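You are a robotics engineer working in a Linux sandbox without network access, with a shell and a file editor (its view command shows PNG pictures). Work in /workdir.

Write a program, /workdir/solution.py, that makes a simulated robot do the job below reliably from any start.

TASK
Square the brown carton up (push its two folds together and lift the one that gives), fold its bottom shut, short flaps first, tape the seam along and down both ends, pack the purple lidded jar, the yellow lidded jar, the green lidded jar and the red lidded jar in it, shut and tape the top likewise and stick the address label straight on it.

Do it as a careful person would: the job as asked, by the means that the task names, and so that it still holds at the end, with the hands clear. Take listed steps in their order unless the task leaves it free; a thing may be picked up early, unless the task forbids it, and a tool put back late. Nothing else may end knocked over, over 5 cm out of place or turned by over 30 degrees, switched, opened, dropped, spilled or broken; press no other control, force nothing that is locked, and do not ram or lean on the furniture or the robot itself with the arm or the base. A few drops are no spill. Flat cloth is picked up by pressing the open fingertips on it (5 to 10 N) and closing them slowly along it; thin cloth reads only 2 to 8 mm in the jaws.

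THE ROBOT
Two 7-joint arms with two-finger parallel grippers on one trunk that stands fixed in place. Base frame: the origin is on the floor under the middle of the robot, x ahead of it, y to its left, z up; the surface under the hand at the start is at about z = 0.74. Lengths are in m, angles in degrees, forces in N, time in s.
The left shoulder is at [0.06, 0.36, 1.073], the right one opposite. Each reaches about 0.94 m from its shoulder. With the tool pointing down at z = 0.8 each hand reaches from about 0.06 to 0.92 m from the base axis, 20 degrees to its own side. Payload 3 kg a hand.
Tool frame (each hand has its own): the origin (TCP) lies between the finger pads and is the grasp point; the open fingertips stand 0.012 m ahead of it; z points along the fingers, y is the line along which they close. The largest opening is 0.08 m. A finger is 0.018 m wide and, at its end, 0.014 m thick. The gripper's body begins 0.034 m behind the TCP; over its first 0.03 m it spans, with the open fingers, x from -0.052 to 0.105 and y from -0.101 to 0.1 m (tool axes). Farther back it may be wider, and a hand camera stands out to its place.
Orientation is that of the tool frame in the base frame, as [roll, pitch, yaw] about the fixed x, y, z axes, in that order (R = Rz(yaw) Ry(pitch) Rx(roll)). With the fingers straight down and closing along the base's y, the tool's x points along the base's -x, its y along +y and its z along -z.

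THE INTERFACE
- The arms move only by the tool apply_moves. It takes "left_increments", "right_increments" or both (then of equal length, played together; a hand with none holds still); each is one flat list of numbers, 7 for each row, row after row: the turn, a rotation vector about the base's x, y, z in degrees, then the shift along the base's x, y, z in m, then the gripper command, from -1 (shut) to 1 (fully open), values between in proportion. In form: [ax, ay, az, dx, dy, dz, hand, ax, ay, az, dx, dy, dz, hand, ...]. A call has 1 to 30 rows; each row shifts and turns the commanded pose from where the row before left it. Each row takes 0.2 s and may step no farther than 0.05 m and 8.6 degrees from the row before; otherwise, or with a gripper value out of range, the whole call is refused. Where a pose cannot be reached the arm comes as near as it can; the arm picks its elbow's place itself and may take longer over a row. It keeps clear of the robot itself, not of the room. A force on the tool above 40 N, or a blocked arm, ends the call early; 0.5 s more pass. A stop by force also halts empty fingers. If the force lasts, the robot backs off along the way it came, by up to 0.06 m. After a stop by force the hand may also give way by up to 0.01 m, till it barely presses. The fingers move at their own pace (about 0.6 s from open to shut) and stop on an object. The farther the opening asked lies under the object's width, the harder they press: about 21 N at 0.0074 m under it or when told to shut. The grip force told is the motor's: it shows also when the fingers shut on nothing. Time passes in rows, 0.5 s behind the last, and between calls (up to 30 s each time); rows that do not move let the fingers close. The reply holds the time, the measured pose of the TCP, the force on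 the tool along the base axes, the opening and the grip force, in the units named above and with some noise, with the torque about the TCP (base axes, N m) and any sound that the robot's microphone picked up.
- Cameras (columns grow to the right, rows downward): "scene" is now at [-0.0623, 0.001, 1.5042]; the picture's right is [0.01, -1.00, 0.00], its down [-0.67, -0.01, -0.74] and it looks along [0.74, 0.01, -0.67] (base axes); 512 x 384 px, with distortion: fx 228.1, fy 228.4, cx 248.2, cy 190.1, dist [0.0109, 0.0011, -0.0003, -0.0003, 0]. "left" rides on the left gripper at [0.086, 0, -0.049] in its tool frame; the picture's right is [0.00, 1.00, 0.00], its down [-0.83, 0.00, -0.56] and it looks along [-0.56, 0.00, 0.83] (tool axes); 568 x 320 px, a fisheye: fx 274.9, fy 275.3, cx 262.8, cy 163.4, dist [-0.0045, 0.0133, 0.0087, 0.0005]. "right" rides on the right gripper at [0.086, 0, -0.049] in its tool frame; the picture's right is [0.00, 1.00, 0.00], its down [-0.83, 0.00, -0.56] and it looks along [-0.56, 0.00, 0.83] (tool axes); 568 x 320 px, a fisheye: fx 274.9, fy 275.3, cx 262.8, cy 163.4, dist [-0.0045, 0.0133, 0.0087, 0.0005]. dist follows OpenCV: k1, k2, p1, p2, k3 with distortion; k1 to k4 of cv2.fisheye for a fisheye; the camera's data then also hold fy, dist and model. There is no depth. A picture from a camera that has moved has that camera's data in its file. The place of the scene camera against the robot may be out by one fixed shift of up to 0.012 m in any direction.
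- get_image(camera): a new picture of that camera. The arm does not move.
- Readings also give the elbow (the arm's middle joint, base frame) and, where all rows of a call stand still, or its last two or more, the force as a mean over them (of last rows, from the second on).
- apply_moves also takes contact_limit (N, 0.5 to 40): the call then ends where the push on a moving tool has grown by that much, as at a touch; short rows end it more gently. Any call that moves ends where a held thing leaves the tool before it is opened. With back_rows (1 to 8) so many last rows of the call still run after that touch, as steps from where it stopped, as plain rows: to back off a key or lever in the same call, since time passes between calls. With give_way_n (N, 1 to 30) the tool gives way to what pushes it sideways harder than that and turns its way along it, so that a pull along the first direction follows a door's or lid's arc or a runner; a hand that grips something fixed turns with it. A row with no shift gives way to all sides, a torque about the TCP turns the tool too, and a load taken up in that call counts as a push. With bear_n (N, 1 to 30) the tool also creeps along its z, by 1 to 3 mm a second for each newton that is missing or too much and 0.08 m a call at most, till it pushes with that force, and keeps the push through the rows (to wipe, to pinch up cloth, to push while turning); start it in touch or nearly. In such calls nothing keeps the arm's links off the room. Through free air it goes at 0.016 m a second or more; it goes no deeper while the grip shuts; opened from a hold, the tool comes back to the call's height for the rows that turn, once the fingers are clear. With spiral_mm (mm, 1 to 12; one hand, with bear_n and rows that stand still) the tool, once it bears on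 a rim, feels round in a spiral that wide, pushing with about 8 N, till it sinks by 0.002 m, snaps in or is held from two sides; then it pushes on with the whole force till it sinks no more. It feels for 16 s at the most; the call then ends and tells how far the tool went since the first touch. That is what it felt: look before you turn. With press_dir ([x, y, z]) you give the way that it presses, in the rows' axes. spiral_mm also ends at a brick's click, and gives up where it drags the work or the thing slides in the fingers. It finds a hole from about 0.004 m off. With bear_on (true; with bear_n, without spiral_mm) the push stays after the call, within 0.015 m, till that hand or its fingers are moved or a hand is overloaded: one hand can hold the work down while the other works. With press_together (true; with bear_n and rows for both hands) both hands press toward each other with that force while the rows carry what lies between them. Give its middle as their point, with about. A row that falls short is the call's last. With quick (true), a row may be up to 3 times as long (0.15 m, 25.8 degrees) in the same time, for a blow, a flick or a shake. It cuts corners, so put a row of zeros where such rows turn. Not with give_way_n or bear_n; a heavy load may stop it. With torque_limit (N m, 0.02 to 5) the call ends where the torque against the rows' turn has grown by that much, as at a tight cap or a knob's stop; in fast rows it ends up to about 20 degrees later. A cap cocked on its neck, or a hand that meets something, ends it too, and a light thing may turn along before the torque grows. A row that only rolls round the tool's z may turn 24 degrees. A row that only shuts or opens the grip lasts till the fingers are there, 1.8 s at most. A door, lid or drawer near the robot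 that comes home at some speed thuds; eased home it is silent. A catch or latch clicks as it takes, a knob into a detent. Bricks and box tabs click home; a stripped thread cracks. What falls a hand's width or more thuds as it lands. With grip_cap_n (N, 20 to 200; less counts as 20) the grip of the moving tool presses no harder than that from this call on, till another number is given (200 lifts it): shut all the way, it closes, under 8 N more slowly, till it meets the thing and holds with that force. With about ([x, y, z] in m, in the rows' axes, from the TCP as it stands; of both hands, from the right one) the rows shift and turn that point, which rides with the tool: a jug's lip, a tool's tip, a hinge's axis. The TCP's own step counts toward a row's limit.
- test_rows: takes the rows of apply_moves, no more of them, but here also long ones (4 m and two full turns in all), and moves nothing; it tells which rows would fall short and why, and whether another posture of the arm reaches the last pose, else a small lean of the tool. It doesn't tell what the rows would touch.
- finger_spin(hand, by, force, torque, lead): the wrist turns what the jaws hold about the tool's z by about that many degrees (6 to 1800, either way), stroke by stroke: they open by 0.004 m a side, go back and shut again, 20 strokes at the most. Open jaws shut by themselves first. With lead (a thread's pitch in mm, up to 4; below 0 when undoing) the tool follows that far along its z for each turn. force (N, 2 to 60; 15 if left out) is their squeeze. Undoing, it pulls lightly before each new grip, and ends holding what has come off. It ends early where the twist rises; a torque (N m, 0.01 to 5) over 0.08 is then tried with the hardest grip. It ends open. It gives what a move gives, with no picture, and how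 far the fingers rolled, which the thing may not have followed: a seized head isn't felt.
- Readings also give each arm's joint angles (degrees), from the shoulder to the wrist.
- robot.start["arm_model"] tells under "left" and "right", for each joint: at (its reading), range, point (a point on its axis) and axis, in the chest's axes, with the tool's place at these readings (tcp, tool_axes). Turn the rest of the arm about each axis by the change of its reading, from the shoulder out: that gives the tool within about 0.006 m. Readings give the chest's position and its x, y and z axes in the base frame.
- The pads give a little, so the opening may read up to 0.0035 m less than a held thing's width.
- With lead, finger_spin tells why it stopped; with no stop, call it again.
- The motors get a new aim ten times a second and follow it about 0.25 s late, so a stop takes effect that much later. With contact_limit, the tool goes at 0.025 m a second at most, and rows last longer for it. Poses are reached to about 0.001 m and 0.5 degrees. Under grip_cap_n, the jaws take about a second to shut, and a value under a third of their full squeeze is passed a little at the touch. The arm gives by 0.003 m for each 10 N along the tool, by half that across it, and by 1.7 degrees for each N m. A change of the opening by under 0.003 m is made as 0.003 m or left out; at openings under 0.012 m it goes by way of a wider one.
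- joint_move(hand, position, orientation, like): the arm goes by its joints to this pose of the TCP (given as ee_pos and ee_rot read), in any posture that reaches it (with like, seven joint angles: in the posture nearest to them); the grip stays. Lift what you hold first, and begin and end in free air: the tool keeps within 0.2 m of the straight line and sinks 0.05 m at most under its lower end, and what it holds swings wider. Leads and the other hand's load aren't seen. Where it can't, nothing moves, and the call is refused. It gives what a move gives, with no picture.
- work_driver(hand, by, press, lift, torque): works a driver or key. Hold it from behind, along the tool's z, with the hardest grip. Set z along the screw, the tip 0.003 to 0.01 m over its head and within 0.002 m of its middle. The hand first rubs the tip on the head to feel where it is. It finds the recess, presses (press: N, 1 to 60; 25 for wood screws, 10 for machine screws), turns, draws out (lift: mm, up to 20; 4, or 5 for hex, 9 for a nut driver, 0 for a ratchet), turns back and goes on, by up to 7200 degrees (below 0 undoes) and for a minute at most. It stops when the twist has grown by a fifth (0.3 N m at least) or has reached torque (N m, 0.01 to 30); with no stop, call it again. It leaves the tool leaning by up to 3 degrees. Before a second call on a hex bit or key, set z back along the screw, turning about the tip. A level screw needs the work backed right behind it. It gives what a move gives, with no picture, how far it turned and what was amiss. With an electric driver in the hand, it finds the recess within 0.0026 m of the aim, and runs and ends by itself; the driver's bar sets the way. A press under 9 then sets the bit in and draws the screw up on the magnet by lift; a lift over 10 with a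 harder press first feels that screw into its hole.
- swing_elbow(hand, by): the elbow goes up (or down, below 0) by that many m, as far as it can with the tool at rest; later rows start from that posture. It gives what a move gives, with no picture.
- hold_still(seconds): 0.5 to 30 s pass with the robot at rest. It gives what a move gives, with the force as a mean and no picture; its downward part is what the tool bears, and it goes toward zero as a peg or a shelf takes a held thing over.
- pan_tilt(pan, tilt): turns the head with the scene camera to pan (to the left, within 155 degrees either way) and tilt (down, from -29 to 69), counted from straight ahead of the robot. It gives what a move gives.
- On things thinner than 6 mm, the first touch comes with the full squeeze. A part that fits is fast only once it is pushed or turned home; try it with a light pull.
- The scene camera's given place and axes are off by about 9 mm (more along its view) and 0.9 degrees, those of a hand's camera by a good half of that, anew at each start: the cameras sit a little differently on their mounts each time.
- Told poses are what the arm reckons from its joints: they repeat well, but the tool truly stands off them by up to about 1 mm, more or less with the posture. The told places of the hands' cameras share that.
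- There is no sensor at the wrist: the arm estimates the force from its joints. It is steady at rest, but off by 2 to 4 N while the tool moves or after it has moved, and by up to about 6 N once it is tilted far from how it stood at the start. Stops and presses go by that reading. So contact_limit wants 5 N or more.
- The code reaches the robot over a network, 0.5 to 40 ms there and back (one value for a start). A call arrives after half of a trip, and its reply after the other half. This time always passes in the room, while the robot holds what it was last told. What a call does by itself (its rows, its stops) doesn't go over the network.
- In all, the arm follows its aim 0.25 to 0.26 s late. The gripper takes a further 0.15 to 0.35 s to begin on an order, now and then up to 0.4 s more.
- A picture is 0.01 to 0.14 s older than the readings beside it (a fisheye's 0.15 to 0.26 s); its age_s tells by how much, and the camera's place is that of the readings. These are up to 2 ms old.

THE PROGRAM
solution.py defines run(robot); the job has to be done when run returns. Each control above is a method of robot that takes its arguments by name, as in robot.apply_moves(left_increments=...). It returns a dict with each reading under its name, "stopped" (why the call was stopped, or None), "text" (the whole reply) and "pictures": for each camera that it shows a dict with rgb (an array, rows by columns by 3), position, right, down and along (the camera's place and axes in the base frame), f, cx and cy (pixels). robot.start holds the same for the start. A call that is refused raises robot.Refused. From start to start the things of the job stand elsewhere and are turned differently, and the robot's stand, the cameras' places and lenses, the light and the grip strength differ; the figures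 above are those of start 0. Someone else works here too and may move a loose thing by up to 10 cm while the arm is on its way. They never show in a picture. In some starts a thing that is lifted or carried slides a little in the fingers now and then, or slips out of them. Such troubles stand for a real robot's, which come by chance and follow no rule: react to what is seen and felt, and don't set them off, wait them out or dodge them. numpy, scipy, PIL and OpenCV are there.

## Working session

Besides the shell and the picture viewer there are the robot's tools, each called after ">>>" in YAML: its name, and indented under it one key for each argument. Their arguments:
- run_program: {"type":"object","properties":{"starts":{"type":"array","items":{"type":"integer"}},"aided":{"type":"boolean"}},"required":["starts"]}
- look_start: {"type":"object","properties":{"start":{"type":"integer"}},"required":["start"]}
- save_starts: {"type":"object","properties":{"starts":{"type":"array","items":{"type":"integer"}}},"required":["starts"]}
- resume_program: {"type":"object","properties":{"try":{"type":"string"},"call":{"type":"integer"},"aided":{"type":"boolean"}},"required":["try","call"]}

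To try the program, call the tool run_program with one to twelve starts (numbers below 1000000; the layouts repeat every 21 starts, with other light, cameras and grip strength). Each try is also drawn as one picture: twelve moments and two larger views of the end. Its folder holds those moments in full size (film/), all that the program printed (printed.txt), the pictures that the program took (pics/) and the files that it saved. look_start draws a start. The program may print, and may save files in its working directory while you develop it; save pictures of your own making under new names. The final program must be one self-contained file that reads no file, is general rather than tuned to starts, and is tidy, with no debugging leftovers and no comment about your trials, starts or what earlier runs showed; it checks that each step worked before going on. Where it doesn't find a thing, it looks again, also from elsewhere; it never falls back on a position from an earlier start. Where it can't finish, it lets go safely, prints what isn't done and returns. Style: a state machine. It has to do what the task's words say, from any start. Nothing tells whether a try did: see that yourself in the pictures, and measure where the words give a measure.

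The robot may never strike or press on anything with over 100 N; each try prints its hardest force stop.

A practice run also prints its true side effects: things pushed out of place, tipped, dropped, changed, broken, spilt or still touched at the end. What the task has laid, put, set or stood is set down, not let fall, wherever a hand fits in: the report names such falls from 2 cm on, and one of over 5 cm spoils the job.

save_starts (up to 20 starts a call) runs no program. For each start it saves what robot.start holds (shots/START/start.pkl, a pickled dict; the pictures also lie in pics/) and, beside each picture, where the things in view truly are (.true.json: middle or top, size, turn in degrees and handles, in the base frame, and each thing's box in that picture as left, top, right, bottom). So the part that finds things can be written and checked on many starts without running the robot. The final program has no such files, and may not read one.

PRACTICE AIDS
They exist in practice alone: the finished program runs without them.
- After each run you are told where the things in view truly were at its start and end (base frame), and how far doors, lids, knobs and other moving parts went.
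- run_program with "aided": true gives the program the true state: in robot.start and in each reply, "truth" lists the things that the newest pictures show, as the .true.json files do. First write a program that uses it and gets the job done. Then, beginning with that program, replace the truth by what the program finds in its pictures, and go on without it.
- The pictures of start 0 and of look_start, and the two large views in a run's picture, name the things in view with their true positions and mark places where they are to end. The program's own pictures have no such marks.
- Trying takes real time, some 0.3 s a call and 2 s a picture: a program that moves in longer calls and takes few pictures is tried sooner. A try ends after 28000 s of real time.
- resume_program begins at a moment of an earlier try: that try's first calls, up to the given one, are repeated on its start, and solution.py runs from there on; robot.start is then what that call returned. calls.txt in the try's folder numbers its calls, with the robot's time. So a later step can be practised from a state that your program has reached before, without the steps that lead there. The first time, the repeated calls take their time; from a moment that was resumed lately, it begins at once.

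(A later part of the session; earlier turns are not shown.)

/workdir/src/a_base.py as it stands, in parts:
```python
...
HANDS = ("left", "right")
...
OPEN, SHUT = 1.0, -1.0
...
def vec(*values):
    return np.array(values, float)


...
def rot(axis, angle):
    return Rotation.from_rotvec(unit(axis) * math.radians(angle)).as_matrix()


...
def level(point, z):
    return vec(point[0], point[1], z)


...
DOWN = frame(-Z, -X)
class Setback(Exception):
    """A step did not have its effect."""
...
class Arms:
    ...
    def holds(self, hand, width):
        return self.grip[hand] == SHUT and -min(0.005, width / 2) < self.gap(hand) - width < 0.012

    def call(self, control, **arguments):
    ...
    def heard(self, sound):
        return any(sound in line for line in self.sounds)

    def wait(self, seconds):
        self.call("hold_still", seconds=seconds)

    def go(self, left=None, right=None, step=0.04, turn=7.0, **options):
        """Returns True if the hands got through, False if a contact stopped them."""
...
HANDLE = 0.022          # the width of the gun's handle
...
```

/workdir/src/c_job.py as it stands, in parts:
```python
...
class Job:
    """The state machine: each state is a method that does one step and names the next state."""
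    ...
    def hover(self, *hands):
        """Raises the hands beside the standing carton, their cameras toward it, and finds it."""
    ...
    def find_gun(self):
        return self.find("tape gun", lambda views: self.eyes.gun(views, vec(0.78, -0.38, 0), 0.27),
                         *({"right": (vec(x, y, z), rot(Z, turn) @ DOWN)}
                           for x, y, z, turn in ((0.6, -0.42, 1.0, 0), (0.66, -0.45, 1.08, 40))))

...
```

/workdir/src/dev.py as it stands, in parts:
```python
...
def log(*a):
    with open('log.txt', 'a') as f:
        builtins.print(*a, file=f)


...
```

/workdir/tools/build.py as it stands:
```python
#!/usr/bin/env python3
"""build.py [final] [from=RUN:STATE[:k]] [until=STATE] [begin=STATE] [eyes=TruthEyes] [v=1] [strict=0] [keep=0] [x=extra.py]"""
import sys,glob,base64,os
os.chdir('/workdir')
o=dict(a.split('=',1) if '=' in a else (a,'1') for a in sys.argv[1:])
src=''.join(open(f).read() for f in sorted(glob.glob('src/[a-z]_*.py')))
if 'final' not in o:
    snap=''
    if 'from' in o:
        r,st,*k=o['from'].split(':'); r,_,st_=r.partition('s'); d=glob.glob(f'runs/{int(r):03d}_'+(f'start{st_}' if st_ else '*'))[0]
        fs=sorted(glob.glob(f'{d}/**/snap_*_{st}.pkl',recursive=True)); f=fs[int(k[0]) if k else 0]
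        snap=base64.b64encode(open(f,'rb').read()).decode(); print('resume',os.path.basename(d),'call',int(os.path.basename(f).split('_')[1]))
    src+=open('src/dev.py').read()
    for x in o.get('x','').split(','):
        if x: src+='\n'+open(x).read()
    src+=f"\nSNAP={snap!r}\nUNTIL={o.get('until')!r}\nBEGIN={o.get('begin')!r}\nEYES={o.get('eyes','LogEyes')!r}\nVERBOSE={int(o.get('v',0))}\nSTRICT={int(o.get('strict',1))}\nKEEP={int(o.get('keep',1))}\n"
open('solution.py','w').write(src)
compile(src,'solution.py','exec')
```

>>> resume_program:
  try: "063_start14"
  call: 148
  aided: true

```text
start 14: the program ran to its end; ended at 958 s after 330 calls; force stops 0; side effects: jam carton back bottom is still touched; jam carton front bottom is still touched; picture: runs/066_start14/film.png
truly, at the start (base frame, m): brown carton middle [0.728, 0.019, 0.742], turned -101.0 degrees; purple lidded jar middle [0.762, 0.29, 0.782], turned -98.0 degrees; brown carton inside top [0.684, 0.028, 0.813], turned -101.0 degrees; yellow lidded jar middle [0.762, 0.2, 0.782], turned -80.0 degrees; green lidded jar middle [0.848, 0.29, 0.782], turned -85.0 degrees; red lidded jar middle [0.848, 0.2, 0.782], turned -102.0 degrees; address label middle [0.85, -0.278, 0.815], turned -96.0 degrees; brown carton back wall middle [0.7, -0.118, 0.751], turned to 178.0 degrees (shut 90.0, open 0.0); brown carton back bottom flap middle [0.615, -0.101, 0.751], turned to 0.0 degrees (shut 90.0, open 0.0); brown carton back top flap middle [0.784, -0.136, 0.751], turned to 0.0 degrees (shut 90.0, open 0.0); brown carton front bottom flap middle [0.643, 0.036, 0.742], turned to 0.0 degrees (shut 90.0, open 0.0); brown carton left wall middle [0.733, 0.043, 0.748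], turned to 2.0 degrees (shut 90.0, open 0.0); brown carton left bottom flap middle [0.652, 0.06, 0.748], turned to 0.0 degrees (shut 90.0, open 0.0); brown carton front top flap middle [0.812, 0.001, 0.742], turned to 0.0 degrees (shut 90.0, open 0.0); brown carton left top flap middle [0.813, 0.027, 0.748], turned to 0.0 degrees (shut 90.0, open 0.0); parcel board middle [0.805, 0.245, 0.745], turned -90.0 degrees
truly, at the end (base frame, m): brown carton middle [0.589, -0.129, 0.861], turned -2.0 degrees; purple lidded jar middle [0.762, 0.29, 0.782], turned -98.0 degrees; brown carton inside top [0.592, -0.057, 0.906], turned -2.0 degrees; yellow lidded jar middle [0.762, 0.2, 0.782], turned -80.0 degrees; green lidded jar middle [0.848, 0.29, 0.782], turned -85.0 degrees; red lidded jar middle [0.848, 0.2, 0.782], turned -102.0 degrees; address label middle [0.85, -0.278, 0.815], turned -96.0 degrees; brown carton front bottom flap middle [0.591, -0.095, 0.922], turned to 73.5 degrees (shut 90.0, open 0.0); brown carton back bottom flap middle [0.6, -0.022, 0.915], turned to 85.6 degrees (shut 90.0, open 0.0); brown carton left bottom flap middle [0.534, -0.057, 0.909], turned to 89.2 degrees (shut 90.0, open 0.0); brown carton right bottom flap middle [0.657, -0.059, 0.909], turned to 89.6 degrees (shut 90.0, open 0.0); brown carton back wall middle [0.602, 0.014, 0.861], turned to 92.8 degrees (shut 90.0, open 0.0); brown carton left wall middle [0.499, -0.053, 0.861], turned to 87.2 degrees (shut 90.0, open 0.0); brown carton right wall middle [0.692, -0.062, 0.862], turned to 87.2 degrees (shut 90.0, open 0.0); brown carton left top flap middle [0.499, -0.053, 0.779], turned to 0.0 degrees (shut 90.0, open 0.0); parcel leaflet middle [1.059, -0.018, 0.873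], turned -92.0 degrees
truly, parts that move: brown carton back wall turns from 90 (shut) to 0 (open) degrees: 178 at the start, 92.3 to 178 on the way, 92.8 at the end; brown carton back bottom flap turns from 90 (shut) to 0 (open) degrees: 0 at the start, 0 to 88.2 on the way, 85.6 at the end; brown carton back top flap turns from 90 (shut) to 0 (open) degrees: 0 at the start, -0.4 to 2.2 on the way, 0.8 at the end; brown carton front bottom flap turns from 90 (shut) to 0 (open) degrees: 0 at the start, 0 to 90.3 on the way, 73.5 at the end; brown carton left wall turns from 90 (shut) to 0 (open) degrees: 2 at the start, 2 to 87.7 on the way, 87.2 at the end; brown carton left bottom flap turns from 90 (shut) to 0 (open) degrees: 0 at the start, 0 to 90 on the way, 89.2 at the end; brown carton front top flap turns from 90 (shut) to 0 (open) degrees: 0 at the start, 0 to 0 on the way, 0 at the end; brown carton left top flap turns from 90 (shut) to 0 (open) degrees: 0 at the start, 0 to 0 on the way, 0 at the end
```

```bash
cd /workdir; L=$(ls -d runs/* | tail -1)/log.txt; grep "REL" $L | awk '{printf "%s:%s ",$2,$5}'; echo; grep "thud\|STOP" $L | cut -c1-150; tail -7 $L | cut -c1-150
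```

```text
0: 2: 4: 6: 8: 10: 12: 14: 16: 18: 20: 22: 24: 26: 28: 30: 32: 34: 36: 38: 40: 42: 44: 46: 48: 50: 52: 54: 56: 58: 
472 t945 roll:1204 |R [783,-42,980] F[-0.6,0.0,0.3] g0.0
473 t947 roll:1204 |R [752,-38,1033] F[-1.2,-0.2,-0.1] g0.0
474 t949 tape_far_end:1748 |R [618,-272,1003] F[-0.7,0.2,1.3] g0.0 NEAR [hands r.body-body 0]
475 t952 tape_far_end:1749 |R [793,-41,932] F[-0.4,1.2,1.4] g0.0 NEAR [hands r.body-body 19]
476 t954 roll:1204 |R [778,-40,932] F[-1.0,1.1,0.9] g0.0
477 t956 roll:1204 |R [783,-41,980] F[-2.2,0.5,0.9] g0.0
478 t958 roll:1204 |R [751,-39,1033] F[-0.6,0.4,0.3] g0.0
```

```bash
cd /workdir; L=$(ls -d runs/* | tail -1)/log.txt; head -24 $L | cut -c1-170; grep -n "g0.0" $L | head -2 | cut -c1-200
```

```text
== tape_far_end (after call 148)
149 t276 tape_far_end:1748 |R [648,-319,969] F[-0.8,0.3,0.4] g0.0
150 t280 tape_far_end:1749 |R [824,-88,910] F[2.9,2.5,25.0] g0.0 T[-1.16,2.03,0.09]
   REL 0 None
152 t282 roll:1204 |R [809,-90,902] F[6.1,-3.0,13.1] g0.0 T[-0.56,1.16,0.45]
153 t284 roll:1204 |R [812,-88,944] F[-0.9,-0.1,0.3] g0.0
154 t286 roll:1204 |R [780,-85,998] F[-0.9,-0.6,0.3] g0.0
155 t288 tape_far_end:1748 |R [647,-318,968] F[-1.8,1.3,1.0] g0.0
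156 t291 tape_far_end:1749 |R [823,-88,908] F[4.2,2.3,18.8] g0.0 T[-0.8,1.85,0.05]
157 t292 roll:1204 |R [808,-89,900] F[2.7,-2.5,7.1] g0.0 T[-0.27,0.61,0.26]
158 t294 roll:1204 |R [811,-87,945] F[-0.5,0.6,1.1] g0.0
159 t297 roll:1204 |R [780,-84,999] F[-1.0,0.0,0.1] g0.0
160 t299 tape_far_end:1748 |R [647,-317,969] F[-1.9,-0.1,0.2] g0.0
161 t302 tape_far_end:1749 |R [822,-87,902] F[0.8,1.1,8.2] g0.0 T[-0.58,0.76,0.12]
   REL 2 None
163 t304 roll:1204 |R [806,-85,898] F[-1.1,0.2,1.3] g0.0
164 t306 roll:1204 |R [811,-86,946] F[-2.3,0.0,2.1] g0.0
165 t308 roll:1204 |R [780,-83,999] F[-1.3,-0.7,0.5] g0.0
166 t310 tape_far_end:1748 |R [647,-316,970] F[-0.8,0.4,0.9] g0.0
167 t313 tape_far_end:1749 |R [821,-86,899] F[-1.1,0.6,2.0] g0.0
168 t315 roll:1204 |R [806,-84,898] F[-1.2,0.3,0.8] g0.0
169 t317 roll:1204 |R [810,-86,946] F[-1.4,-0.4,0.1] g0.0
170 t319 roll:1204 |R [779,-82,1000] F[-0.9,0.3,1.0] g0.0
171 t321 tape_far_end:1748 |R [646,-315,970] F[-0.8,1.5,0.9] g0.0
2:149 t276 tape_far_end:1748 |R [648,-319,969] F[-0.8,0.3,0.4] g0.0
3:150 t280 tape_far_end:1749 |R [824,-88,910] F[2.9,2.5,25.0] g0.0 T[-1.16,2.03,0.09]
```

```bash
cd /workdir
cat > exp/s1.py <<'EOF'
_check = Job.check_tape
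def check_tape(self):
    out = _check(self)
    self.cycles = getattr(self, 'cycles', 0) + 1
    log('   CYCLE', self.cycles, self.taped)
    self.visits.clear()
    if self.cycles >= 11:
        raise Halt
    if self.taped:
        self.taped = False
        self.hover(*HANDS)
    return 'hold_shut'
Job.check_tape = check_tape

def gun_truth(self):
    P = self.arms.robot
    t = P.things.get('red tape gun')
    log('   GUNTRUTH', 'fresh' if 'red tape gun' in P.fresh else 'stale', {k: v for k, v in t.items() if k not in ('box', 'name')})

def gun_survey(self):
    arms = self.arms
    arms.robot.fresh = set()
    for r, l in (((0.6, -0.42, 1.0, 0), (0.62, 0.15, 1.1, -20)), ((0.66, -0.45, 1.08, 40), (0.72, 0.2, 1.06, -60)),
                 ((0.72, -0.22, 1.1, 0), (0.7, 0.08, 1.1, -10)), ((0.76, -0.28, 1.04, 70), (0.76, 0.14, 1.04, -80))):
        arms.go(**{h: [(level(arms.aim[h][0], 1.1),), (vec(*p[:3]), rot(Z, p[3]) @ DOWN, OPEN)] for h, p in (('right', r), ('left', l))})
        for h in HANDS:
            arms.wait(0.5)
            arms.call('get_image', camera=h)
    gun_truth(self)

_recover = Job.recover
def recover(self):
    had = self.load
    if had and had.name == 'tape gun' and self.arms.heard('thud') and self.arms.holds('right', HANDLE):
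        log('   CAUGHT')
        self.arms.robot.fresh = set()
        for c in ('right', 'left'):
            self.arms.call('get_image', camera=c)
        gun_truth(self)
        raise Halt
    out = _recover(self)
    if had and had.name == 'tape gun' and self.load is None:
        gun_survey(self)
        try:
            self.find_gun()
        except Setback:
            raise Halt
    return out
Job.recover = recover

_roll = Job.roll
def roll(self, *a, **k):
    n = len(self.arms.sounds)
    _roll(self, *a, **k)
    if any('thud' in s for s in self.arms.sounds[n:]):
        raise Setback('thud')
Job.roll = roll
_far = Job.tape_far_end
def tape_far_end(self):
    self.arms.call('get_image', camera='right')
    out = _far(self)
    self.arms.call('get_image', camera='right')
    return out
Job.tape_far_end = tape_far_end
EOF
python3 tools/build.py strict=0 x=exp/s1.py; df -h /workdir | tail -1; du -sh runs
```

```text
/dev/vda        252G  2.5G   79G   3% /
945M	runs
```

>>> run_program:
  starts: [1,14,8,9,11,15,3,16,17,18]
  aided: true

```text
start 1: the program ran to its end; ended at 1041 s after 580 calls; force stops 0; side effects: none; picture: runs/067_start1/film.png
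truly, at the start (base frame, m): brown carton middle [0.724, 0.006, 0.742], turned -105.0 degrees; purple lidded jar middle [0.762, 0.29, 0.782], turned -98.0 degrees; brown carton inside top [0.681, 0.017, 0.813], turned -105.0 degrees; yellow lidded jar middle [0.762, 0.2, 0.782], turned -80.0 degrees; green lidded jar middle [0.848, 0.29, 0.782], turned -85.0 degrees; red lidded jar middle [0.848, 0.2, 0.782], turned -102.0 degrees; address label middle [0.849, -0.3, 0.815], turned -83.0 degrees; brown carton right bottom flap middle [0.602, -0.133, 0.744], turned to -0.0 degrees (shut 90.0, open 0.0); brown carton back bottom flap middle [0.605, -0.108, 0.751], turned to 0.0 degrees (shut 90.0, open 0.0); brown carton back wall middle [0.688, -0.13, 0.751], turned to 178.0 degrees (shut 90.0, open 0.0); brown carton back top flap middle [0.772, -0.152, 0.751], turned to 0.0 degrees (shut 90.0, open 0.0); brown carton front bottom flap middle [0.64, 0.028, 0.742], turned to 0.0 degrees (shut 90.0, open 0.0); brown carton left bottom flap middle [0.65, 0.051, 0.748], turned to 0.0 degrees (shut 90.0, open 0.0); brown carton left wall middle [0.73, 0.03, 0.748], turned to 2.0 degrees (shut 90.0, open 0.0); red tape gun middle [0.746, -0.44, 0.769], turned 14.0 degrees; brown carton front top flap middle [0.807, -0.016, 0.742], turned to 0.0 degrees (shut 90.0, open 0.0)
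truly, at the end (base frame, m): brown carton middle [0.664, -0.156, 0.861], turned 2.0 degrees; purple lidded jar middle [0.762, 0.29, 0.782], turned -98.0 degrees; brown carton inside top [0.661, -0.085, 0.906], turned 2.0 degrees; yellow lidded jar middle [0.762, 0.2, 0.782], turned -80.0 degrees; green lidded jar middle [0.848, 0.29, 0.782], turned -85.0 degrees; red lidded jar middle [0.848, 0.2, 0.782], turned -102.0 degrees; address label middle [0.849, -0.3, 0.815], turned -83.0 degrees; brown carton back bottom flap middle [0.665, -0.048, 0.912], turned to 90.3 degrees (shut 90.0, open 0.0); brown carton back wall middle [0.664, -0.013, 0.861], turned to 92.1 degrees (shut 90.0, open 0.0); brown carton right bottom flap middle [0.725, -0.081, 0.908], turned to 90.0 degrees (shut 90.0, open 0.0); brown carton right wall middle [0.761, -0.081, 0.861], turned to 87.9 degrees (shut 90.0, open 0.0); red tape gun middle [0.732, -0.39, 0.798], turned -150.0 degrees; brown carton front bottom flap middle [0.663, -0.121, 0.912], turned to 90.2 degrees (shut 90.0, open 0.0); brown carton left bottom flap middle [0.603, -0.088, 0.908], turned to 90.0 degrees (shut 90.0, open 0.0); parcel board middle [0.805, 0.245, 0.745], turned -90.0 degrees; brown carton back top flap middle [0.664, -0.013, 0.775], turned to 0.6 degrees (shut 90.0, open 0.0)
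truly, parts that move: brown carton right bottom flap turns from 90 (shut) to 0 (open) degrees: -0 at the start, -0 to 103.8 on the way, 90 at the end; brown carton back bottom flap turns from 90 (shut) to 0 (open) degrees: 0 at the start, -88.7 to 90.6 on the way, 90.3 at the end; brown carton back wall turns from 90 (shut) to 0 (open) degrees: 178 at the start, 46.3 to 178 on the way, 92.1 at the end; brown carton back top flap turns from 90 (shut) to 0 (open) degrees: 0 at the start, -1.5 to 2 on the way, 0.6 at the end; brown carton front bottom flap turns from 90 (shut) to 0 (open) degrees: 0 at the start, -90.1 to 90.3 on the way, 90.2 at the end; brown carton left bottom flap turns from 90 (shut) to 0 (open) degrees: 0 at the start, 0 to 102.9 on the way, 90 at the end; brown carton left wall turns from 90 (shut) to 0 (open) degrees: 2 at the start, 2 to 90.2 on the way, 87.9 at the end; brown carton front top flap turns from 90 (shut) to 0 (open) degrees: 0 at the start, -1.3 to 7 on the way, 1.6 at the end
Setback in tape_far_end: stopped in row 19 (right hand): the held thing left the tool; the commanded pose is now the measured one

start 14: the program ran to its end; ended at 1332 s after 770 calls; force stops 0; side effects: none; picture: runs/067_start14/film.png
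truly, at the start (base frame, m): brown carton middle [0.728, 0.019, 0.742], turned -101.0 degrees; purple lidded jar middle [0.762, 0.29, 0.782], turned -98.0 degrees; brown carton inside top [0.684, 0.028, 0.813], turned -101.0 degrees; yellow lidded jar middle [0.762, 0.2, 0.782], turned -80.0 degrees; green lidded jar middle [0.848, 0.29, 0.782], turned -85.0 degrees; red lidded jar middle [0.848, 0.2, 0.782], turned -102.0 degrees; address label middle [0.85, -0.278, 0.815], turned -96.0 degrees; brown carton back wall middle [0.7, -0.118, 0.751], turned to 178.0 degrees (shut 90.0, open 0.0); brown carton back bottom flap middle [0.615, -0.101, 0.751], turned to 0.0 degrees (shut 90.0, open 0.0); brown carton back top flap middle [0.784, -0.136, 0.751], turned to 0.0 degrees (shut 90.0, open 0.0); brown carton front bottom flap middle [0.643, 0.036, 0.742], turned to 0.0 degrees (shut 90.0, open 0.0); brown carton left wall middle [0.733, 0.043, 0.748], turned to 2.0 degrees (shut 90.0, open 0.0); brown carton left bottom flap middle [0.652, 0.06, 0.748], turned to 0.0 degrees (shut 90.0, open 0.0); brown carton front top flap middle [0.812, 0.001, 0.742], turned to 0.0 degrees (shut 90.0, open 0.0); brown carton left top flap middle [0.813, 0.027, 0.748], turned to 0.0 degrees (shut 90.0, open 0.0); parcel board middle [0.805, 0.245, 0.745], turned -90.0 degrees
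truly, at the end (base frame, m): brown carton middle [0.666, -0.155, 0.861], turned 2.0 degrees; purple lidded jar middle [0.762, 0.29, 0.782], turned -98.0 degrees; brown carton inside top [0.664, -0.084, 0.906], turned 2.0 degrees; yellow lidded jar middle [0.762, 0.2, 0.782], turned -80.0 degrees; green lidded jar middle [0.848, 0.29, 0.782], turned -85.0 degrees; red lidded jar middle [0.848, 0.2, 0.782], turned -102.0 degrees; address label middle [0.85, -0.278, 0.815], turned -96.0 degrees; brown carton back bottom flap middle [0.669, -0.047, 0.912], turned to 90.3 degrees (shut 90.0, open 0.0); brown carton back wall middle [0.668, -0.012, 0.861], turned to 92.6 degrees (shut 90.0, open 0.0); brown carton right bottom flap middle [0.728, -0.08, 0.908], turned to 90.0 degrees (shut 90.0, open 0.0); brown carton right wall middle [0.764, -0.081, 0.861], turned to 87.4 degrees (shut 90.0, open 0.0); brown carton left bottom flap middle [0.606, -0.087, 0.908], turned to 90.0 degrees (shut 90.0, open 0.0); brown carton front bottom flap middle [0.665, -0.12, 0.912], turned to 90.2 degrees (shut 90.0, open 0.0); red tape gun middle [0.746, -0.514, 0.786], turned -4.0 degrees; parcel board middle [0.805, 0.245, 0.745], turned -90.0 degrees; brown carton back top flap middle [0.668, -0.013, 0.775], turned to 1.9 degrees (shut 90.0, open 0.0)
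truly, parts that move: brown carton back wall turns from 90 (shut) to 0 (open) degrees: 178 at the start, 47.2 to 178 on the way, 92.6 at the end; brown carton back bottom flap turns from 90 (shut) to 0 (open) degrees: 0 at the start, -88.1 to 90.3 on the way, 90.3 at the end; brown carton back top flap turns from 90 (shut) to 0 (open) degrees: 0 at the start, -2.1 to 2.4 on the way, 1.9 at the end; brown carton front bottom flap turns from 90 (shut) to 0 (open) degrees: 0 at the start, -90.8 to 90.3 on the way, 90.2 at the end; brown carton left wall turns from 90 (shut) to 0 (open) degrees: 2 at the start, 2 to 89.2 on the way, 87.4 at the end; brown carton left bottom flap turns from 90 (shut) to 0 (open) degrees: 0 at the start, 0 to 102.6 on the way, 90 at the end; brown carton front top flap turns from 90 (shut) to 0 (open) degrees: 0 at the start, -0.3 to 6.2 on the way, 0.6 at the end; brown carton left top flap turns from 90 (shut) to 0 (open) degrees: 0 at the start, 0 to 0 on the way, 0 at the end
Setback in take_gun: stopped in row 4 (right hand): the held thing left the tool; the commanded pose is now the measured one
Setback in return_gun: stopped in row 23 (right hand): the held thing left the tool; the commanded pose is now the measured one

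start 8: the program ran to its end; ended at 1444 s after 824 calls; force stops 0; side effects: none; picture: runs/067_start8/film.png
truly, at the start (base frame, m): brown carton middle [0.711, 0.019, 0.742], turned -85.0 degrees; purple lidded jar middle [0.76, 0.311, 0.782], turned -96.0 degrees; brown carton inside top [0.666, 0.015, 0.813], turned -85.0 degrees; yellow lidded jar middle [0.764, 0.221, 0.782], turned -78.0 degrees; green lidded jar middle [0.846, 0.314, 0.782], turned -83.0 degrees; red lidded jar middle [0.85, 0.224, 0.782], turned -100.0 degrees; address label middle [0.836, -0.275, 0.815], turned -99.0 degrees; brown carton back bottom flap middle [0.636, -0.127, 0.751], turned to 0.0 degrees (shut 90.0, open 0.0); brown carton front bottom flap middle [0.625, 0.012, 0.742], turned to 0.0 degrees (shut 90.0, open 0.0); brown carton left bottom flap middle [0.627, 0.037, 0.748], turned to 0.0 degrees (shut 90.0, open 0.0); brown carton back wall middle [0.722, -0.121, 0.751], turned to 178.0 degrees (shut 90.0, open 0.0); brown carton left wall middle [0.709, 0.044, 0.748], turned to 2.0 degrees (shut 90.0, open 0.0); brown carton back top flap middle [0.808, -0.114, 0.751], turned to 0.0 degrees (shut 90.0, open 0.0); brown carton front top flap middle [0.797, 0.026, 0.742], turned to 0.0 degrees (shut 90.0, open 0.0); brown carton left top flap middle [0.791, 0.05, 0.748], turned to 0.0 degrees (shut 90.0, open 0.0); label feeder middle [0.861, -0.279, 0.777], turned -99.0 degrees
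truly, at the end (base frame, m): brown carton middle [0.669, -0.161, 0.861], turned 2.0 degrees; purple lidded jar middle [0.76, 0.311, 0.782], turned -96.0 degrees; brown carton inside top [0.667, -0.089, 0.906], turned 2.0 degrees; yellow lidded jar middle [0.764, 0.221, 0.782], turned -78.0 degrees; green lidded jar middle [0.846, 0.314, 0.782], turned -83.0 degrees; red lidded jar middle [0.85, 0.224, 0.782], turned -100.0 degrees; address label middle [0.836, -0.275, 0.815], turned -99.0 degrees; brown carton right bottom flap middle [0.731, -0.086, 0.908], turned to 90.0 degrees (shut 90.0, open 0.0); brown carton left bottom flap middle [0.609, -0.092, 0.908], turned to 90.0 degrees (shut 90.0, open 0.0); brown carton right wall middle [0.767, -0.086, 0.861], turned to 87.3 degrees (shut 90.0, open 0.0); brown carton front bottom flap middle [0.668, -0.125, 0.912], turned to 90.3 degrees (shut 90.0, open 0.0); brown carton left wall middle [0.573, -0.091, 0.861], turned to 87.3 degrees (shut 90.0, open 0.0); brown carton back bottom flap middle [0.672, -0.053, 0.912], turned to 90.3 degrees (shut 90.0, open 0.0); brown carton back wall middle [0.671, -0.017, 0.861], turned to 92.7 degrees (shut 90.0, open 0.0); brown carton right top flap middle [0.767, -0.086, 0.779], turned to -0.0 degrees (shut 90.0, open 0.0); brown carton left top flap middle [0.573, -0.091, 0.779], turned to 0.0 degrees (shut 90.0, open 0.0)
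truly, parts that move: brown carton back bottom flap turns from 90 (shut) to 0 (open) degrees: 0 at the start, -88.5 to 90.3 on the way, 90.3 at the end; brown carton front bottom flap turns from 90 (shut) to 0 (open) degrees: 0 at the start, -90.3 to 90.3 on the way, 90.3 at the end; brown carton left bottom flap turns from 90 (shut) to 0 (open) degrees: 0 at the start, 0 to 103 on the way, 90 at the end; brown carton back wall turns from 90 (shut) to 0 (open) degrees: 178 at the start, 46.9 to 178 on the way, 92.7 at the end; brown carton left wall turns from 90 (shut) to 0 (open) degrees: 2 at the start, 2 to 133.1 on the way, 87.3 at the end; brown carton back top flap turns from 90 (shut) to 0 (open) degrees: 0 at the start, -1.9 to 2.4 on the way, 0.6 at the end; brown carton front top flap turns from 90 (shut) to 0 (open) degrees: 0 at the start, 0 to 7.8 on the way, 1.6 at the end; brown carton left top flap turns from 90 (shut) to 0 (open) degrees: 0 at the start, 0 to 0 on the way, 0 at the end
Setback in tape_far_end: the tape does not stick
Setback in tape_far_end: the right hand fell short of its aim
Setback in tape_far_end: the right hand fell short of its aim

start 9: the program ran to its end; ended at 1517 s after 870 calls; force stops 0; side effects: none; picture: runs/067_start9/film.png
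truly, at the start (base frame, m): brown carton middle [0.727, 0.029, 0.742], turned -88.0 degrees; purple lidded jar middle [0.76, 0.312, 0.782], turned -96.0 degrees; brown carton inside top [0.683, 0.028, 0.813], turned -88.0 degrees; yellow lidded jar middle [0.763, 0.222, 0.782], turned -78.0 degrees; green lidded jar middle [0.846, 0.315, 0.782], turned -83.0 degrees; red lidded jar middle [0.849, 0.225, 0.782], turned -100.0 degrees; address label middle [0.818, -0.289, 0.815], turned -99.0 degrees; brown carton back bottom flap middle [0.646, -0.114, 0.751], turned to 0.0 degrees (shut 90.0, open 0.0); brown carton back wall middle [0.732, -0.111, 0.751], turned to 178.0 degrees (shut 90.0, open 0.0); brown carton front bottom flap middle [0.641, 0.026, 0.742], turned to 0.0 degrees (shut 90.0, open 0.0); brown carton left bottom flap middle [0.644, 0.051, 0.748], turned to 0.0 degrees (shut 90.0, open 0.0); brown carton left wall middle [0.726, 0.054, 0.748], turned to 2.0 degrees (shut 90.0, open 0.0); brown carton back top flap middle [0.819, -0.108, 0.751], turned to 0.0 degrees (shut 90.0, open 0.0); parcel board middle [0.804, 0.269, 0.745], turned -88.0 degrees; label feeder middle [0.844, -0.293, 0.777], turned -99.0 degrees
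truly, at the end (base frame, m): brown carton middle [0.666, -0.148, 0.861], turned 2.0 degrees; purple lidded jar middle [0.76, 0.312, 0.782], turned -96.0 degrees; brown carton inside top [0.663, -0.077, 0.906], turned 2.0 degrees; yellow lidded jar middle [0.763, 0.222, 0.782], turned -78.0 degrees; green lidded jar middle [0.846, 0.315, 0.782], turned -83.0 degrees; red lidded jar middle [0.849, 0.225, 0.782], turned -100.0 degrees; address label middle [0.818, -0.289, 0.815], turned -99.0 degrees; brown carton right bottom flap middle [0.727, -0.073, 0.908], turned to 90.0 degrees (shut 90.0, open 0.0); brown carton left bottom flap middle [0.605, -0.08, 0.908], turned to 90.0 degrees (shut 90.0, open 0.0); brown carton right wall middle [0.763, -0.073, 0.861], turned to 87.5 degrees (shut 90.0, open 0.0); brown carton left wall middle [0.569, -0.08, 0.861], turned to 87.5 degrees (shut 90.0, open 0.0); brown carton front bottom flap middle [0.664, -0.113, 0.912], turned to 90.3 degrees (shut 90.0, open 0.0); brown carton back bottom flap middle [0.667, -0.04, 0.912], turned to 90.3 degrees (shut 90.0, open 0.0); brown carton back wall middle [0.666, -0.005, 0.861], turned to 92.5 degrees (shut 90.0, open 0.0); brown carton left top flap middle [0.569, -0.08, 0.779], turned to 0.0 degrees (shut 90.0, open 0.0); brown carton right top flap middle [0.763, -0.073, 0.779], turned to -0.0 degrees (shut 90.0, open 0.0)
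truly, parts that move: brown carton back bottom flap turns from 90 (shut) to 0 (open) degrees: 0 at the start, -89.1 to 90.7 on the way, 90.3 at the end; brown carton back wall turns from 90 (shut) to 0 (open) degrees: 178 at the start, 46.5 to 178 on the way, 92.5 at the end; brown carton front bottom flap turns from 90 (shut) to 0 (open) degrees: 0 at the start, -90.1 to 90.3 on the way, 90.3 at the end; brown carton left bottom flap turns from 90 (shut) to 0 (open) degrees: 0 at the start, 0 to 103.3 on the way, 90 at the end; brown carton left wall turns from 90 (shut) to 0 (open) degrees: 2 at the start, 2 to 90 on the way, 87.5 at the end; brown carton back top flap turns from 90 (shut) to 0 (open) degrees: 0 at the start, -2 to 2.3 on the way, 1.2 at the end; brown carton right bottom flap turns from 90 (shut) to 0 (open) degrees: -0 at the start, -0 to 104 on the way, 90 at the end; brown carton left top flap turns from 90 (shut) to 0 (open) degrees: 0 at the start, 0 to 0 on the way, 0 at the end
Setback in take_gun: stopped in row 5 (right hand): the held thing left the tool; the commanded pose is now the measured one
Setback in tape_far_end: the right hand fell short of its aim

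start 11: the program ran to its end; ended at 310 s after 186 calls; force stops 0; side effects: none; picture: runs/067_start11/film.png
truly, at the start (base frame, m): brown carton middle [0.742, 0.018, 0.742], turned -88.0 degrees; purple lidded jar middle [0.761, 0.285, 0.782], turned -100.0 degrees; brown carton inside top [0.697, 0.016, 0.813], turned -88.0 degrees; yellow lidded jar middle [0.757, 0.195, 0.782], turned -82.0 degrees; green lidded jar middle [0.846, 0.282, 0.782], turned -87.0 degrees; red lidded jar middle [0.843, 0.192, 0.782], turned -104.0 degrees; address label middle [0.822, -0.276, 0.815], turned -92.0 degrees; brown carton back bottom flap middle [0.661, -0.125, 0.751], turned to 0.0 degrees (shut 90.0, open 0.0); brown carton back wall middle [0.747, -0.122, 0.751], turned to 178.0 degrees (shut 90.0, open 0.0); label feeder middle [0.848, -0.277, 0.777], turned -92.0 degrees; brown carton front bottom flap middle [0.655, 0.014, 0.742], turned to 0.0 degrees (shut 90.0, open 0.0); brown carton back top flap middle [0.834, -0.118, 0.751], turned to 0.0 degrees (shut 90.0, open 0.0); brown carton left bottom flap middle [0.658, 0.04, 0.748], turned to 0.0 degrees (shut 90.0, open 0.0); red tape gun middle [0.756, -0.464, 0.769], turned 3.0 degrees; brown carton left wall middle [0.741, 0.043, 0.748], turned to 2.0 degrees (shut 90.0, open 0.0)
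truly, at the end (base frame, m): brown carton middle [0.639, -0.158, 0.861], turned -3.0 degrees; purple lidded jar middle [0.761, 0.285, 0.782], turned -100.0 degrees; brown carton inside top [0.643, -0.086, 0.906], turned -3.0 degrees; yellow lidded jar middle [0.757, 0.195, 0.782], turned -82.0 degrees; green lidded jar middle [0.846, 0.282, 0.782], turned -87.0 degrees; red lidded jar middle [0.843, 0.192, 0.782], turned -104.0 degrees; address label middle [0.822, -0.276, 0.815], turned -92.0 degrees; brown carton back bottom flap middle [0.649, -0.043, 0.934], turned to 52.4 degrees (shut 90.0, open 0.0); brown carton back wall middle [0.651, -0.014, 0.861], turned to 91.8 degrees (shut 90.0, open 0.0); brown carton right bottom flap middle [0.706, -0.088, 0.909], turned to 88.2 degrees (shut 90.0, open 0.0); brown carton right wall middle [0.741, -0.091, 0.861], turned to 88.2 degrees (shut 90.0, open 0.0); brown carton front bottom flap middle [0.64, -0.129, 0.934], turned to 52.5 degrees (shut 90.0, open 0.0); brown carton left bottom flap middle [0.584, -0.083, 0.909], turned to 88.2 degrees (shut 90.0, open 0.0); parcel board middle [0.802, 0.238, 0.745], turned -92.0 degrees; brown carton back top flap middle [0.651, -0.014, 0.775], turned to -0.2 degrees (shut 90.0, open 0.0); red tape gun middle [0.89, 0.038, 0.769], turned -107.0 degrees
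truly, parts that move: brown carton back bottom flap turns from 90 (shut) to 0 (open) degrees: 0 at the start, -89.4 to 90.6 on the way, 52.4 at the end; brown carton back wall turns from 90 (shut) to 0 (open) degrees: 178 at the start, 46.5 to 178 on the way, 91.8 at the end; brown carton front bottom flap turns from 90 (shut) to 0 (open) degrees: 0 at the start, -90.3 to 90.3 on the way, 52.5 at the end; brown carton back top flap turns from 90 (shut) to 0 (open) degrees: 0 at the start, -1.4 to 0.9 on the way, -0.2 at the end; brown carton left bottom flap turns from 90 (shut) to 0 (open) degrees: 0 at the start, 0 to 103.4 on the way, 88.2 at the end; brown carton left wall turns from 90 (shut) to 0 (open) degrees: 2 at the start, 2 to 89.6 on the way, 88.2 at the end; brown carton right bottom flap turns from 90 (shut) to 0 (open) degrees: -0 at the start, -0 to 102.9 on the way, 88.2 at the end; brown carton left top flap turns from 90 (shut) to 0 (open) degrees: 0 at the start, 0 to 0 on the way, 0 at the end
Setback in tape_far_end: stopped in row 14 (right hand): the held thing left the tool; the commanded pose is now the measured one

start 15: the program ran to its end; ended at 552 s after 315 calls; force stops 0; side effects: none; picture: runs/067_start15/film.png
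truly, at the start (base frame, m): brown carton middle [0.723, 0.021, 0.742], turned -97.0 degrees; purple lidded jar middle [0.756, 0.284, 0.782], turned -88.0 degrees; brown carton inside top [0.678, 0.027, 0.813], turned -97.0 degrees; yellow lidded jar middle [0.772, 0.195, 0.782], turned -70.0 degrees; green lidded jar middle [0.84, 0.3, 0.782], turned -75.0 degrees; red lidded jar middle [0.857, 0.211, 0.782], turned -92.0 degrees; address label middle [0.852, -0.296, 0.815], turned -89.0 degrees; brown carton back bottom flap middle [0.619, -0.106, 0.751], turned to 0.0 degrees (shut 90.0, open 0.0); brown carton back wall middle [0.704, -0.117, 0.751], turned to 178.0 degrees (shut 90.0, open 0.0); brown carton front bottom flap middle [0.637, 0.033, 0.742], turned to 0.0 degrees (shut 90.0, open 0.0); brown carton back top flap middle [0.79, -0.129, 0.751], turned to 0.0 degrees (shut 90.0, open 0.0); brown carton left bottom flap middle [0.644, 0.057, 0.748], turned to 0.0 degrees (shut 90.0, open 0.0); parcel board middle [0.806, 0.248, 0.745], turned -80.0 degrees; brown carton left wall middle [0.726, 0.046, 0.748], turned to 2.0 degrees (shut 90.0, open 0.0); brown carton front top flap middle [0.808, 0.01, 0.742], turned to 0.0 degrees (shut 90.0, open 0.0); brown carton left top flap middle [0.808, 0.036, 0.748], turned to 0.0 degrees (shut 90.0, open 0.0)
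truly, at the end (base frame, m): brown carton middle [0.655, -0.147, 0.861], turned -3.0 degrees; purple lidded jar middle [0.756, 0.284, 0.782], turned -88.0 degrees; brown carton inside top [0.659, -0.075, 0.906], turned -3.0 degrees; yellow lidded jar middle [0.772, 0.195, 0.782], turned -70.0 degrees; green lidded jar middle [0.84, 0.3, 0.782], turned -75.0 degrees; red lidded jar middle [0.857, 0.211, 0.782], turned -92.0 degrees; address label middle [0.852, -0.296, 0.815], turned -89.0 degrees; brown carton back bottom flap middle [0.667, -0.04, 0.912], turned to 90.3 degrees (shut 90.0, open 0.0); brown carton back wall middle [0.669, -0.004, 0.861], turned to 92.5 degrees (shut 90.0, open 0.0); brown carton right bottom flap middle [0.723, -0.077, 0.908], turned to 90.0 degrees (shut 90.0, open 0.0); brown carton right wall middle [0.759, -0.081, 0.861], turned to 87.5 degrees (shut 90.0, open 0.0); brown carton left bottom flap middle [0.601, -0.074, 0.908], turned to 90.0 degrees (shut 90.0, open 0.0); brown carton front bottom flap middle [0.657, -0.111, 0.912], turned to 90.2 degrees (shut 90.0, open 0.0); brown carton back top flap middle [0.669, -0.004, 0.775], turned to 0.3 degrees (shut 90.0, open 0.0); parcel board middle [0.806, 0.248, 0.745], turned -80.0 degrees; brown carton left wall middle [0.565, -0.07, 0.861], turned to 87.5 degrees (shut 90.0, open 0.0)
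truly, parts that move: brown carton back bottom flap turns from 90 (shut) to 0 (open) degrees: 0 at the start, -89.2 to 90.3 on the way, 90.3 at the end; brown carton back wall turns from 90 (shut) to 0 (open) degrees: 178 at the start, 46.9 to 178 on the way, 92.5 at the end; brown carton front bottom flap turns from 90 (shut) to 0 (open) degrees: 0 at the start, -90 to 90.3 on the way, 90.2 at the end; brown carton back top flap turns from 90 (shut) to 0 (open) degrees: 0 at the start, -1.2 to 2.1 on the way, 0.3 at the end; brown carton left bottom flap turns from 90 (shut) to 0 (open) degrees: 0 at the start, 0 to 103 on the way, 90 at the end; brown carton left wall turns from 90 (shut) to 0 (open) degrees: 2 at the start, 2 to 89.3 on the way, 87.5 at the end; brown carton front top flap turns from 90 (shut) to 0 (open) degrees: 0 at the start, -0.7 to 5.6 on the way, 1.5 at the end; brown carton left top flap turns from 90 (shut) to 0 (open) degrees: 0 at the start, 0 to 0 on the way, 0 at the end
Setback in tape_far_end: stopped in row 15 (right hand): the held thing left the tool; the commanded pose is now the measured one

start 3: the program ran to its end; ended at 1285 s after 744 calls; force stops 0; side effects: none; picture: runs/067_start3/film.png
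truly, at the start (base frame, m): brown carton middle [0.722, -0.006, 0.742], turned -103.0 degrees; purple lidded jar middle [0.748, 0.287, 0.782], turned -85.0 degrees; brown carton inside top [0.678, 0.004, 0.813], turned -103.0 degrees; yellow lidded jar middle [0.768, 0.199, 0.782], turned -67.0 degrees; green lidded jar middle [0.832, 0.306, 0.782], turned -72.0 degrees; red lidded jar middle [0.852, 0.218, 0.782], turned -89.0 degrees; address label middle [0.848, -0.295, 0.815], turned -93.0 degrees; brown carton back wall middle [0.69, -0.142, 0.751], turned to 178.0 degrees (shut 90.0, open 0.0); brown carton back bottom flap middle [0.606, -0.123, 0.751], turned to 0.0 degrees (shut 90.0, open 0.0); brown carton right bottom flap middle [0.604, -0.148, 0.744], turned to -0.0 degrees (shut 90.0, open 0.0); brown carton back top flap middle [0.774, -0.162, 0.751], turned to 0.0 degrees (shut 90.0, open 0.0); brown carton left wall middle [0.727, 0.018, 0.748], turned to 2.0 degrees (shut 90.0, open 0.0); brown carton front bottom flap middle [0.637, 0.014, 0.742], turned to 0.0 degrees (shut 90.0, open 0.0); brown carton left bottom flap middle [0.647, 0.037, 0.748], turned to 0.0 degrees (shut 90.0, open 0.0); brown carton front top flap middle [0.806, -0.026, 0.742], turned to 0.0 degrees (shut 90.0, open 0.0); brown carton left top flap middle [0.807, 0.0, 0.748], turned to 0.0 degrees (shut 90.0, open 0.0)
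truly, at the end (base frame, m): brown carton middle [0.666, -0.152, 0.861], turned 1.0 degrees; purple lidded jar middle [0.748, 0.287, 0.782], turned -85.0 degrees; brown carton inside top [0.664, -0.08, 0.906], turned 1.0 degrees; yellow lidded jar middle [0.768, 0.199, 0.782], turned -67.0 degrees; green lidded jar middle [0.832, 0.306, 0.782], turned -72.0 degrees; red lidded jar middle [0.852, 0.218, 0.782], turned -89.0 degrees; address label middle [0.848, -0.295, 0.815], turned -93.0 degrees; brown carton right bottom flap middle [0.728, -0.077, 0.908], turned to 90.0 degrees (shut 90.0, open 0.0); brown carton left bottom flap middle [0.606, -0.083, 0.908], turned to 90.0 degrees (shut 90.0, open 0.0); brown carton right wall middle [0.764, -0.077, 0.861], turned to 87.3 degrees (shut 90.0, open 0.0); brown carton left wall middle [0.57, -0.082, 0.861], turned to 87.3 degrees (shut 90.0, open 0.0); brown carton front bottom flap middle [0.665, -0.116, 0.912], turned to 90.3 degrees (shut 90.0, open 0.0); brown carton back bottom flap middle [0.669, -0.044, 0.912], turned to 90.3 degrees (shut 90.0, open 0.0); brown carton back wall middle [0.669, -0.008, 0.861], turned to 92.7 degrees (shut 90.0, open 0.0); brown carton left top flap middle [0.57, -0.082, 0.779], turned to 0.0 degrees (shut 90.0, open 0.0); brown carton right top flap middle [0.764, -0.078, 0.779], turned to -0.0 degrees (shut 90.0, open 0.0)
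truly, parts that move: brown carton back wall turns from 90 (shut) to 0 (open) degrees: 178 at the start, 47 to 178 on the way, 92.7 at the end; brown carton back bottom flap turns from 90 (shut) to 0 (open) degrees: 0 at the start, -88.9 to 90.6 on the way, 90.3 at the end; brown carton right bottom flap turns from 90 (shut) to 0 (open) degrees: -0 at the start, -0 to 101.7 on the way, 90 at the end; brown carton back top flap turns from 90 (shut) to 0 (open) degrees: 0 at the start, -1.5 to 2.8 on the way, -0.7 at the end; brown carton left wall turns from 90 (shut) to 0 (open) degrees: 2 at the start, 2 to 89.2 on the way, 87.3 at the end; brown carton front bottom flap turns from 90 (shut) to 0 (open) degrees: 0 at the start, -88.8 to 90.3 on the way, 90.3 at the end; brown carton left bottom flap turns from 90 (shut) to 0 (open) degrees: 0 at the start, 0 to 103.1 on the way, 90 at the end; brown carton front top flap turns from 90 (shut) to 0 (open) degrees: 0 at the start, -2.3 to 5.4 on the way, 1.8 at the end
Setback in tape_far_end: the right hand fell short of its aim
Setback in tape_far_end: the right hand fell short of its aim
Setback in tape_far_end: the right hand fell short of its aim
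Setback in tape_far_end: the right hand fell short of its aim
Setback in tape_far_end: the right hand fell short of its aim

start 16: the program ran to its end; ended at 1352 s after 770 calls; force stops 0; side effects: none; picture: runs/067_start16/film.png
truly, at the start (base frame, m): purple lidded jar middle [0.767, 0.31, 0.782], turned -100.0 degrees; brown carton inside top [0.674, 0.057, 0.813], turned -108.0 degrees; yellow lidded jar middle [0.764, 0.22, 0.782], turned -82.0 degrees; green lidded jar middle [0.853, 0.307, 0.782], turned -87.0 degrees; red lidded jar middle [0.85, 0.217, 0.782], turned -104.0 degrees; address label middle [0.832, -0.296, 0.815], turned -81.0 degrees; brown carton back bottom flap middle [0.591, -0.063, 0.751], turned to 0.0 degrees (shut 90.0, open 0.0); brown carton back wall middle [0.674, -0.09, 0.751], turned to 178.0 degrees (shut 90.0, open 0.0); brown carton back top flap middle [0.756, -0.116, 0.751], turned to 0.0 degrees (shut 90.0, open 0.0); brown carton front bottom flap middle [0.634, 0.07, 0.742], turned to 0.0 degrees (shut 90.0, open 0.0); brown carton left bottom flap middle [0.645, 0.093, 0.748], turned to 0.0 degrees (shut 90.0, open 0.0); brown carton left wall middle [0.724, 0.068, 0.748], turned to 2.0 degrees (shut 90.0, open 0.0); brown carton front top flap middle [0.798, 0.018, 0.742], turned to 0.0 degrees (shut 90.0, open 0.0); brown carton left top flap middle [0.802, 0.043, 0.748], turned to 0.0 degrees (shut 90.0, open 0.0); label feeder middle [0.858, -0.292, 0.777], turned -81.0 degrees; red tape gun middle [0.761, -0.471, 0.769], turned 7.0 degrees
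truly, at the end (base frame, m): brown carton middle [0.667, -0.151, 0.861], turned 2.0 degrees; purple lidded jar middle [0.767, 0.31, 0.782], turned -100.0 degrees; brown carton inside top [0.664, -0.08, 0.906], turned 2.0 degrees; yellow lidded jar middle [0.764, 0.22, 0.782], turned -82.0 degrees; green lidded jar middle [0.853, 0.307, 0.782], turned -87.0 degrees; red lidded jar middle [0.85, 0.217, 0.782], turned -104.0 degrees; address label middle [0.832, -0.296, 0.815], turned -81.0 degrees; brown carton right bottom flap middle [0.728, -0.076, 0.908], turned to 90.0 degrees (shut 90.0, open 0.0); brown carton left bottom flap middle [0.606, -0.083, 0.908], turned to 90.0 degrees (shut 90.0, open 0.0); brown carton left wall middle [0.57, -0.083, 0.861], turned to 87.6 degrees (shut 90.0, open 0.0); brown carton right wall middle [0.764, -0.075, 0.861], turned to 87.6 degrees (shut 90.0, open 0.0); brown carton front bottom flap middle [0.666, -0.116, 0.912], turned to 90.3 degrees (shut 90.0, open 0.0); brown carton back bottom flap middle [0.668, -0.043, 0.912], turned to 90.3 degrees (shut 90.0, open 0.0); brown carton back wall middle [0.667, -0.008, 0.861], turned to 92.4 degrees (shut 90.0, open 0.0); brown carton left top flap middle [0.57, -0.083, 0.779], turned to 0.0 degrees (shut 90.0, open 0.0); brown carton right top flap middle [0.764, -0.076, 0.779], turned to -0.0 degrees (shut 90.0, open 0.0)
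truly, parts that move: brown carton back bottom flap turns from 90 (shut) to 0 (open) degrees: 0 at the start, -88.9 to 90.4 on the way, 90.3 at the end; brown carton back wall turns from 90 (shut) to 0 (open) degrees: 178 at the start, 45.7 to 178 on the way, 92.4 at the end; brown carton back top flap turns from 90 (shut) to 0 (open) degrees: 0 at the start, -1.1 to 2.3 on the way, -0.1 at the end; brown carton front bottom flap turns from 90 (shut) to 0 (open) degrees: 0 at the start, -89.2 to 90.3 on the way, 90.3 at the end; brown carton left bottom flap turns from 90 (shut) to 0 (open) degrees: 0 at the start, 0 to 105 on the way, 90 at the end; brown carton left wall turns from 90 (shut) to 0 (open) degrees: 2 at the start, 2 to 90.8 on the way, 87.6 at the end; brown carton front top flap turns from 90 (shut) to 0 (open) degrees: 0 at the start, -1.9 to 6.3 on the way, 1.3 at the end; brown carton left top flap turns from 90 (shut) to 0 (open) degrees: 0 at the start, 0 to 0 on the way, 0 at the end
Setback in tape_far_end: the right hand fell short of its aim
Setback in tape_far_end: the right hand fell short of its aim
Setback in tape_far_end: the right hand fell short of its aim
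Setback in tape_far_end: the right hand fell short of its aim

start 17: the program ran to its end; ended at 1208 s after 705 calls; force stops 0; side effects: none; picture: runs/067_start17/film.png
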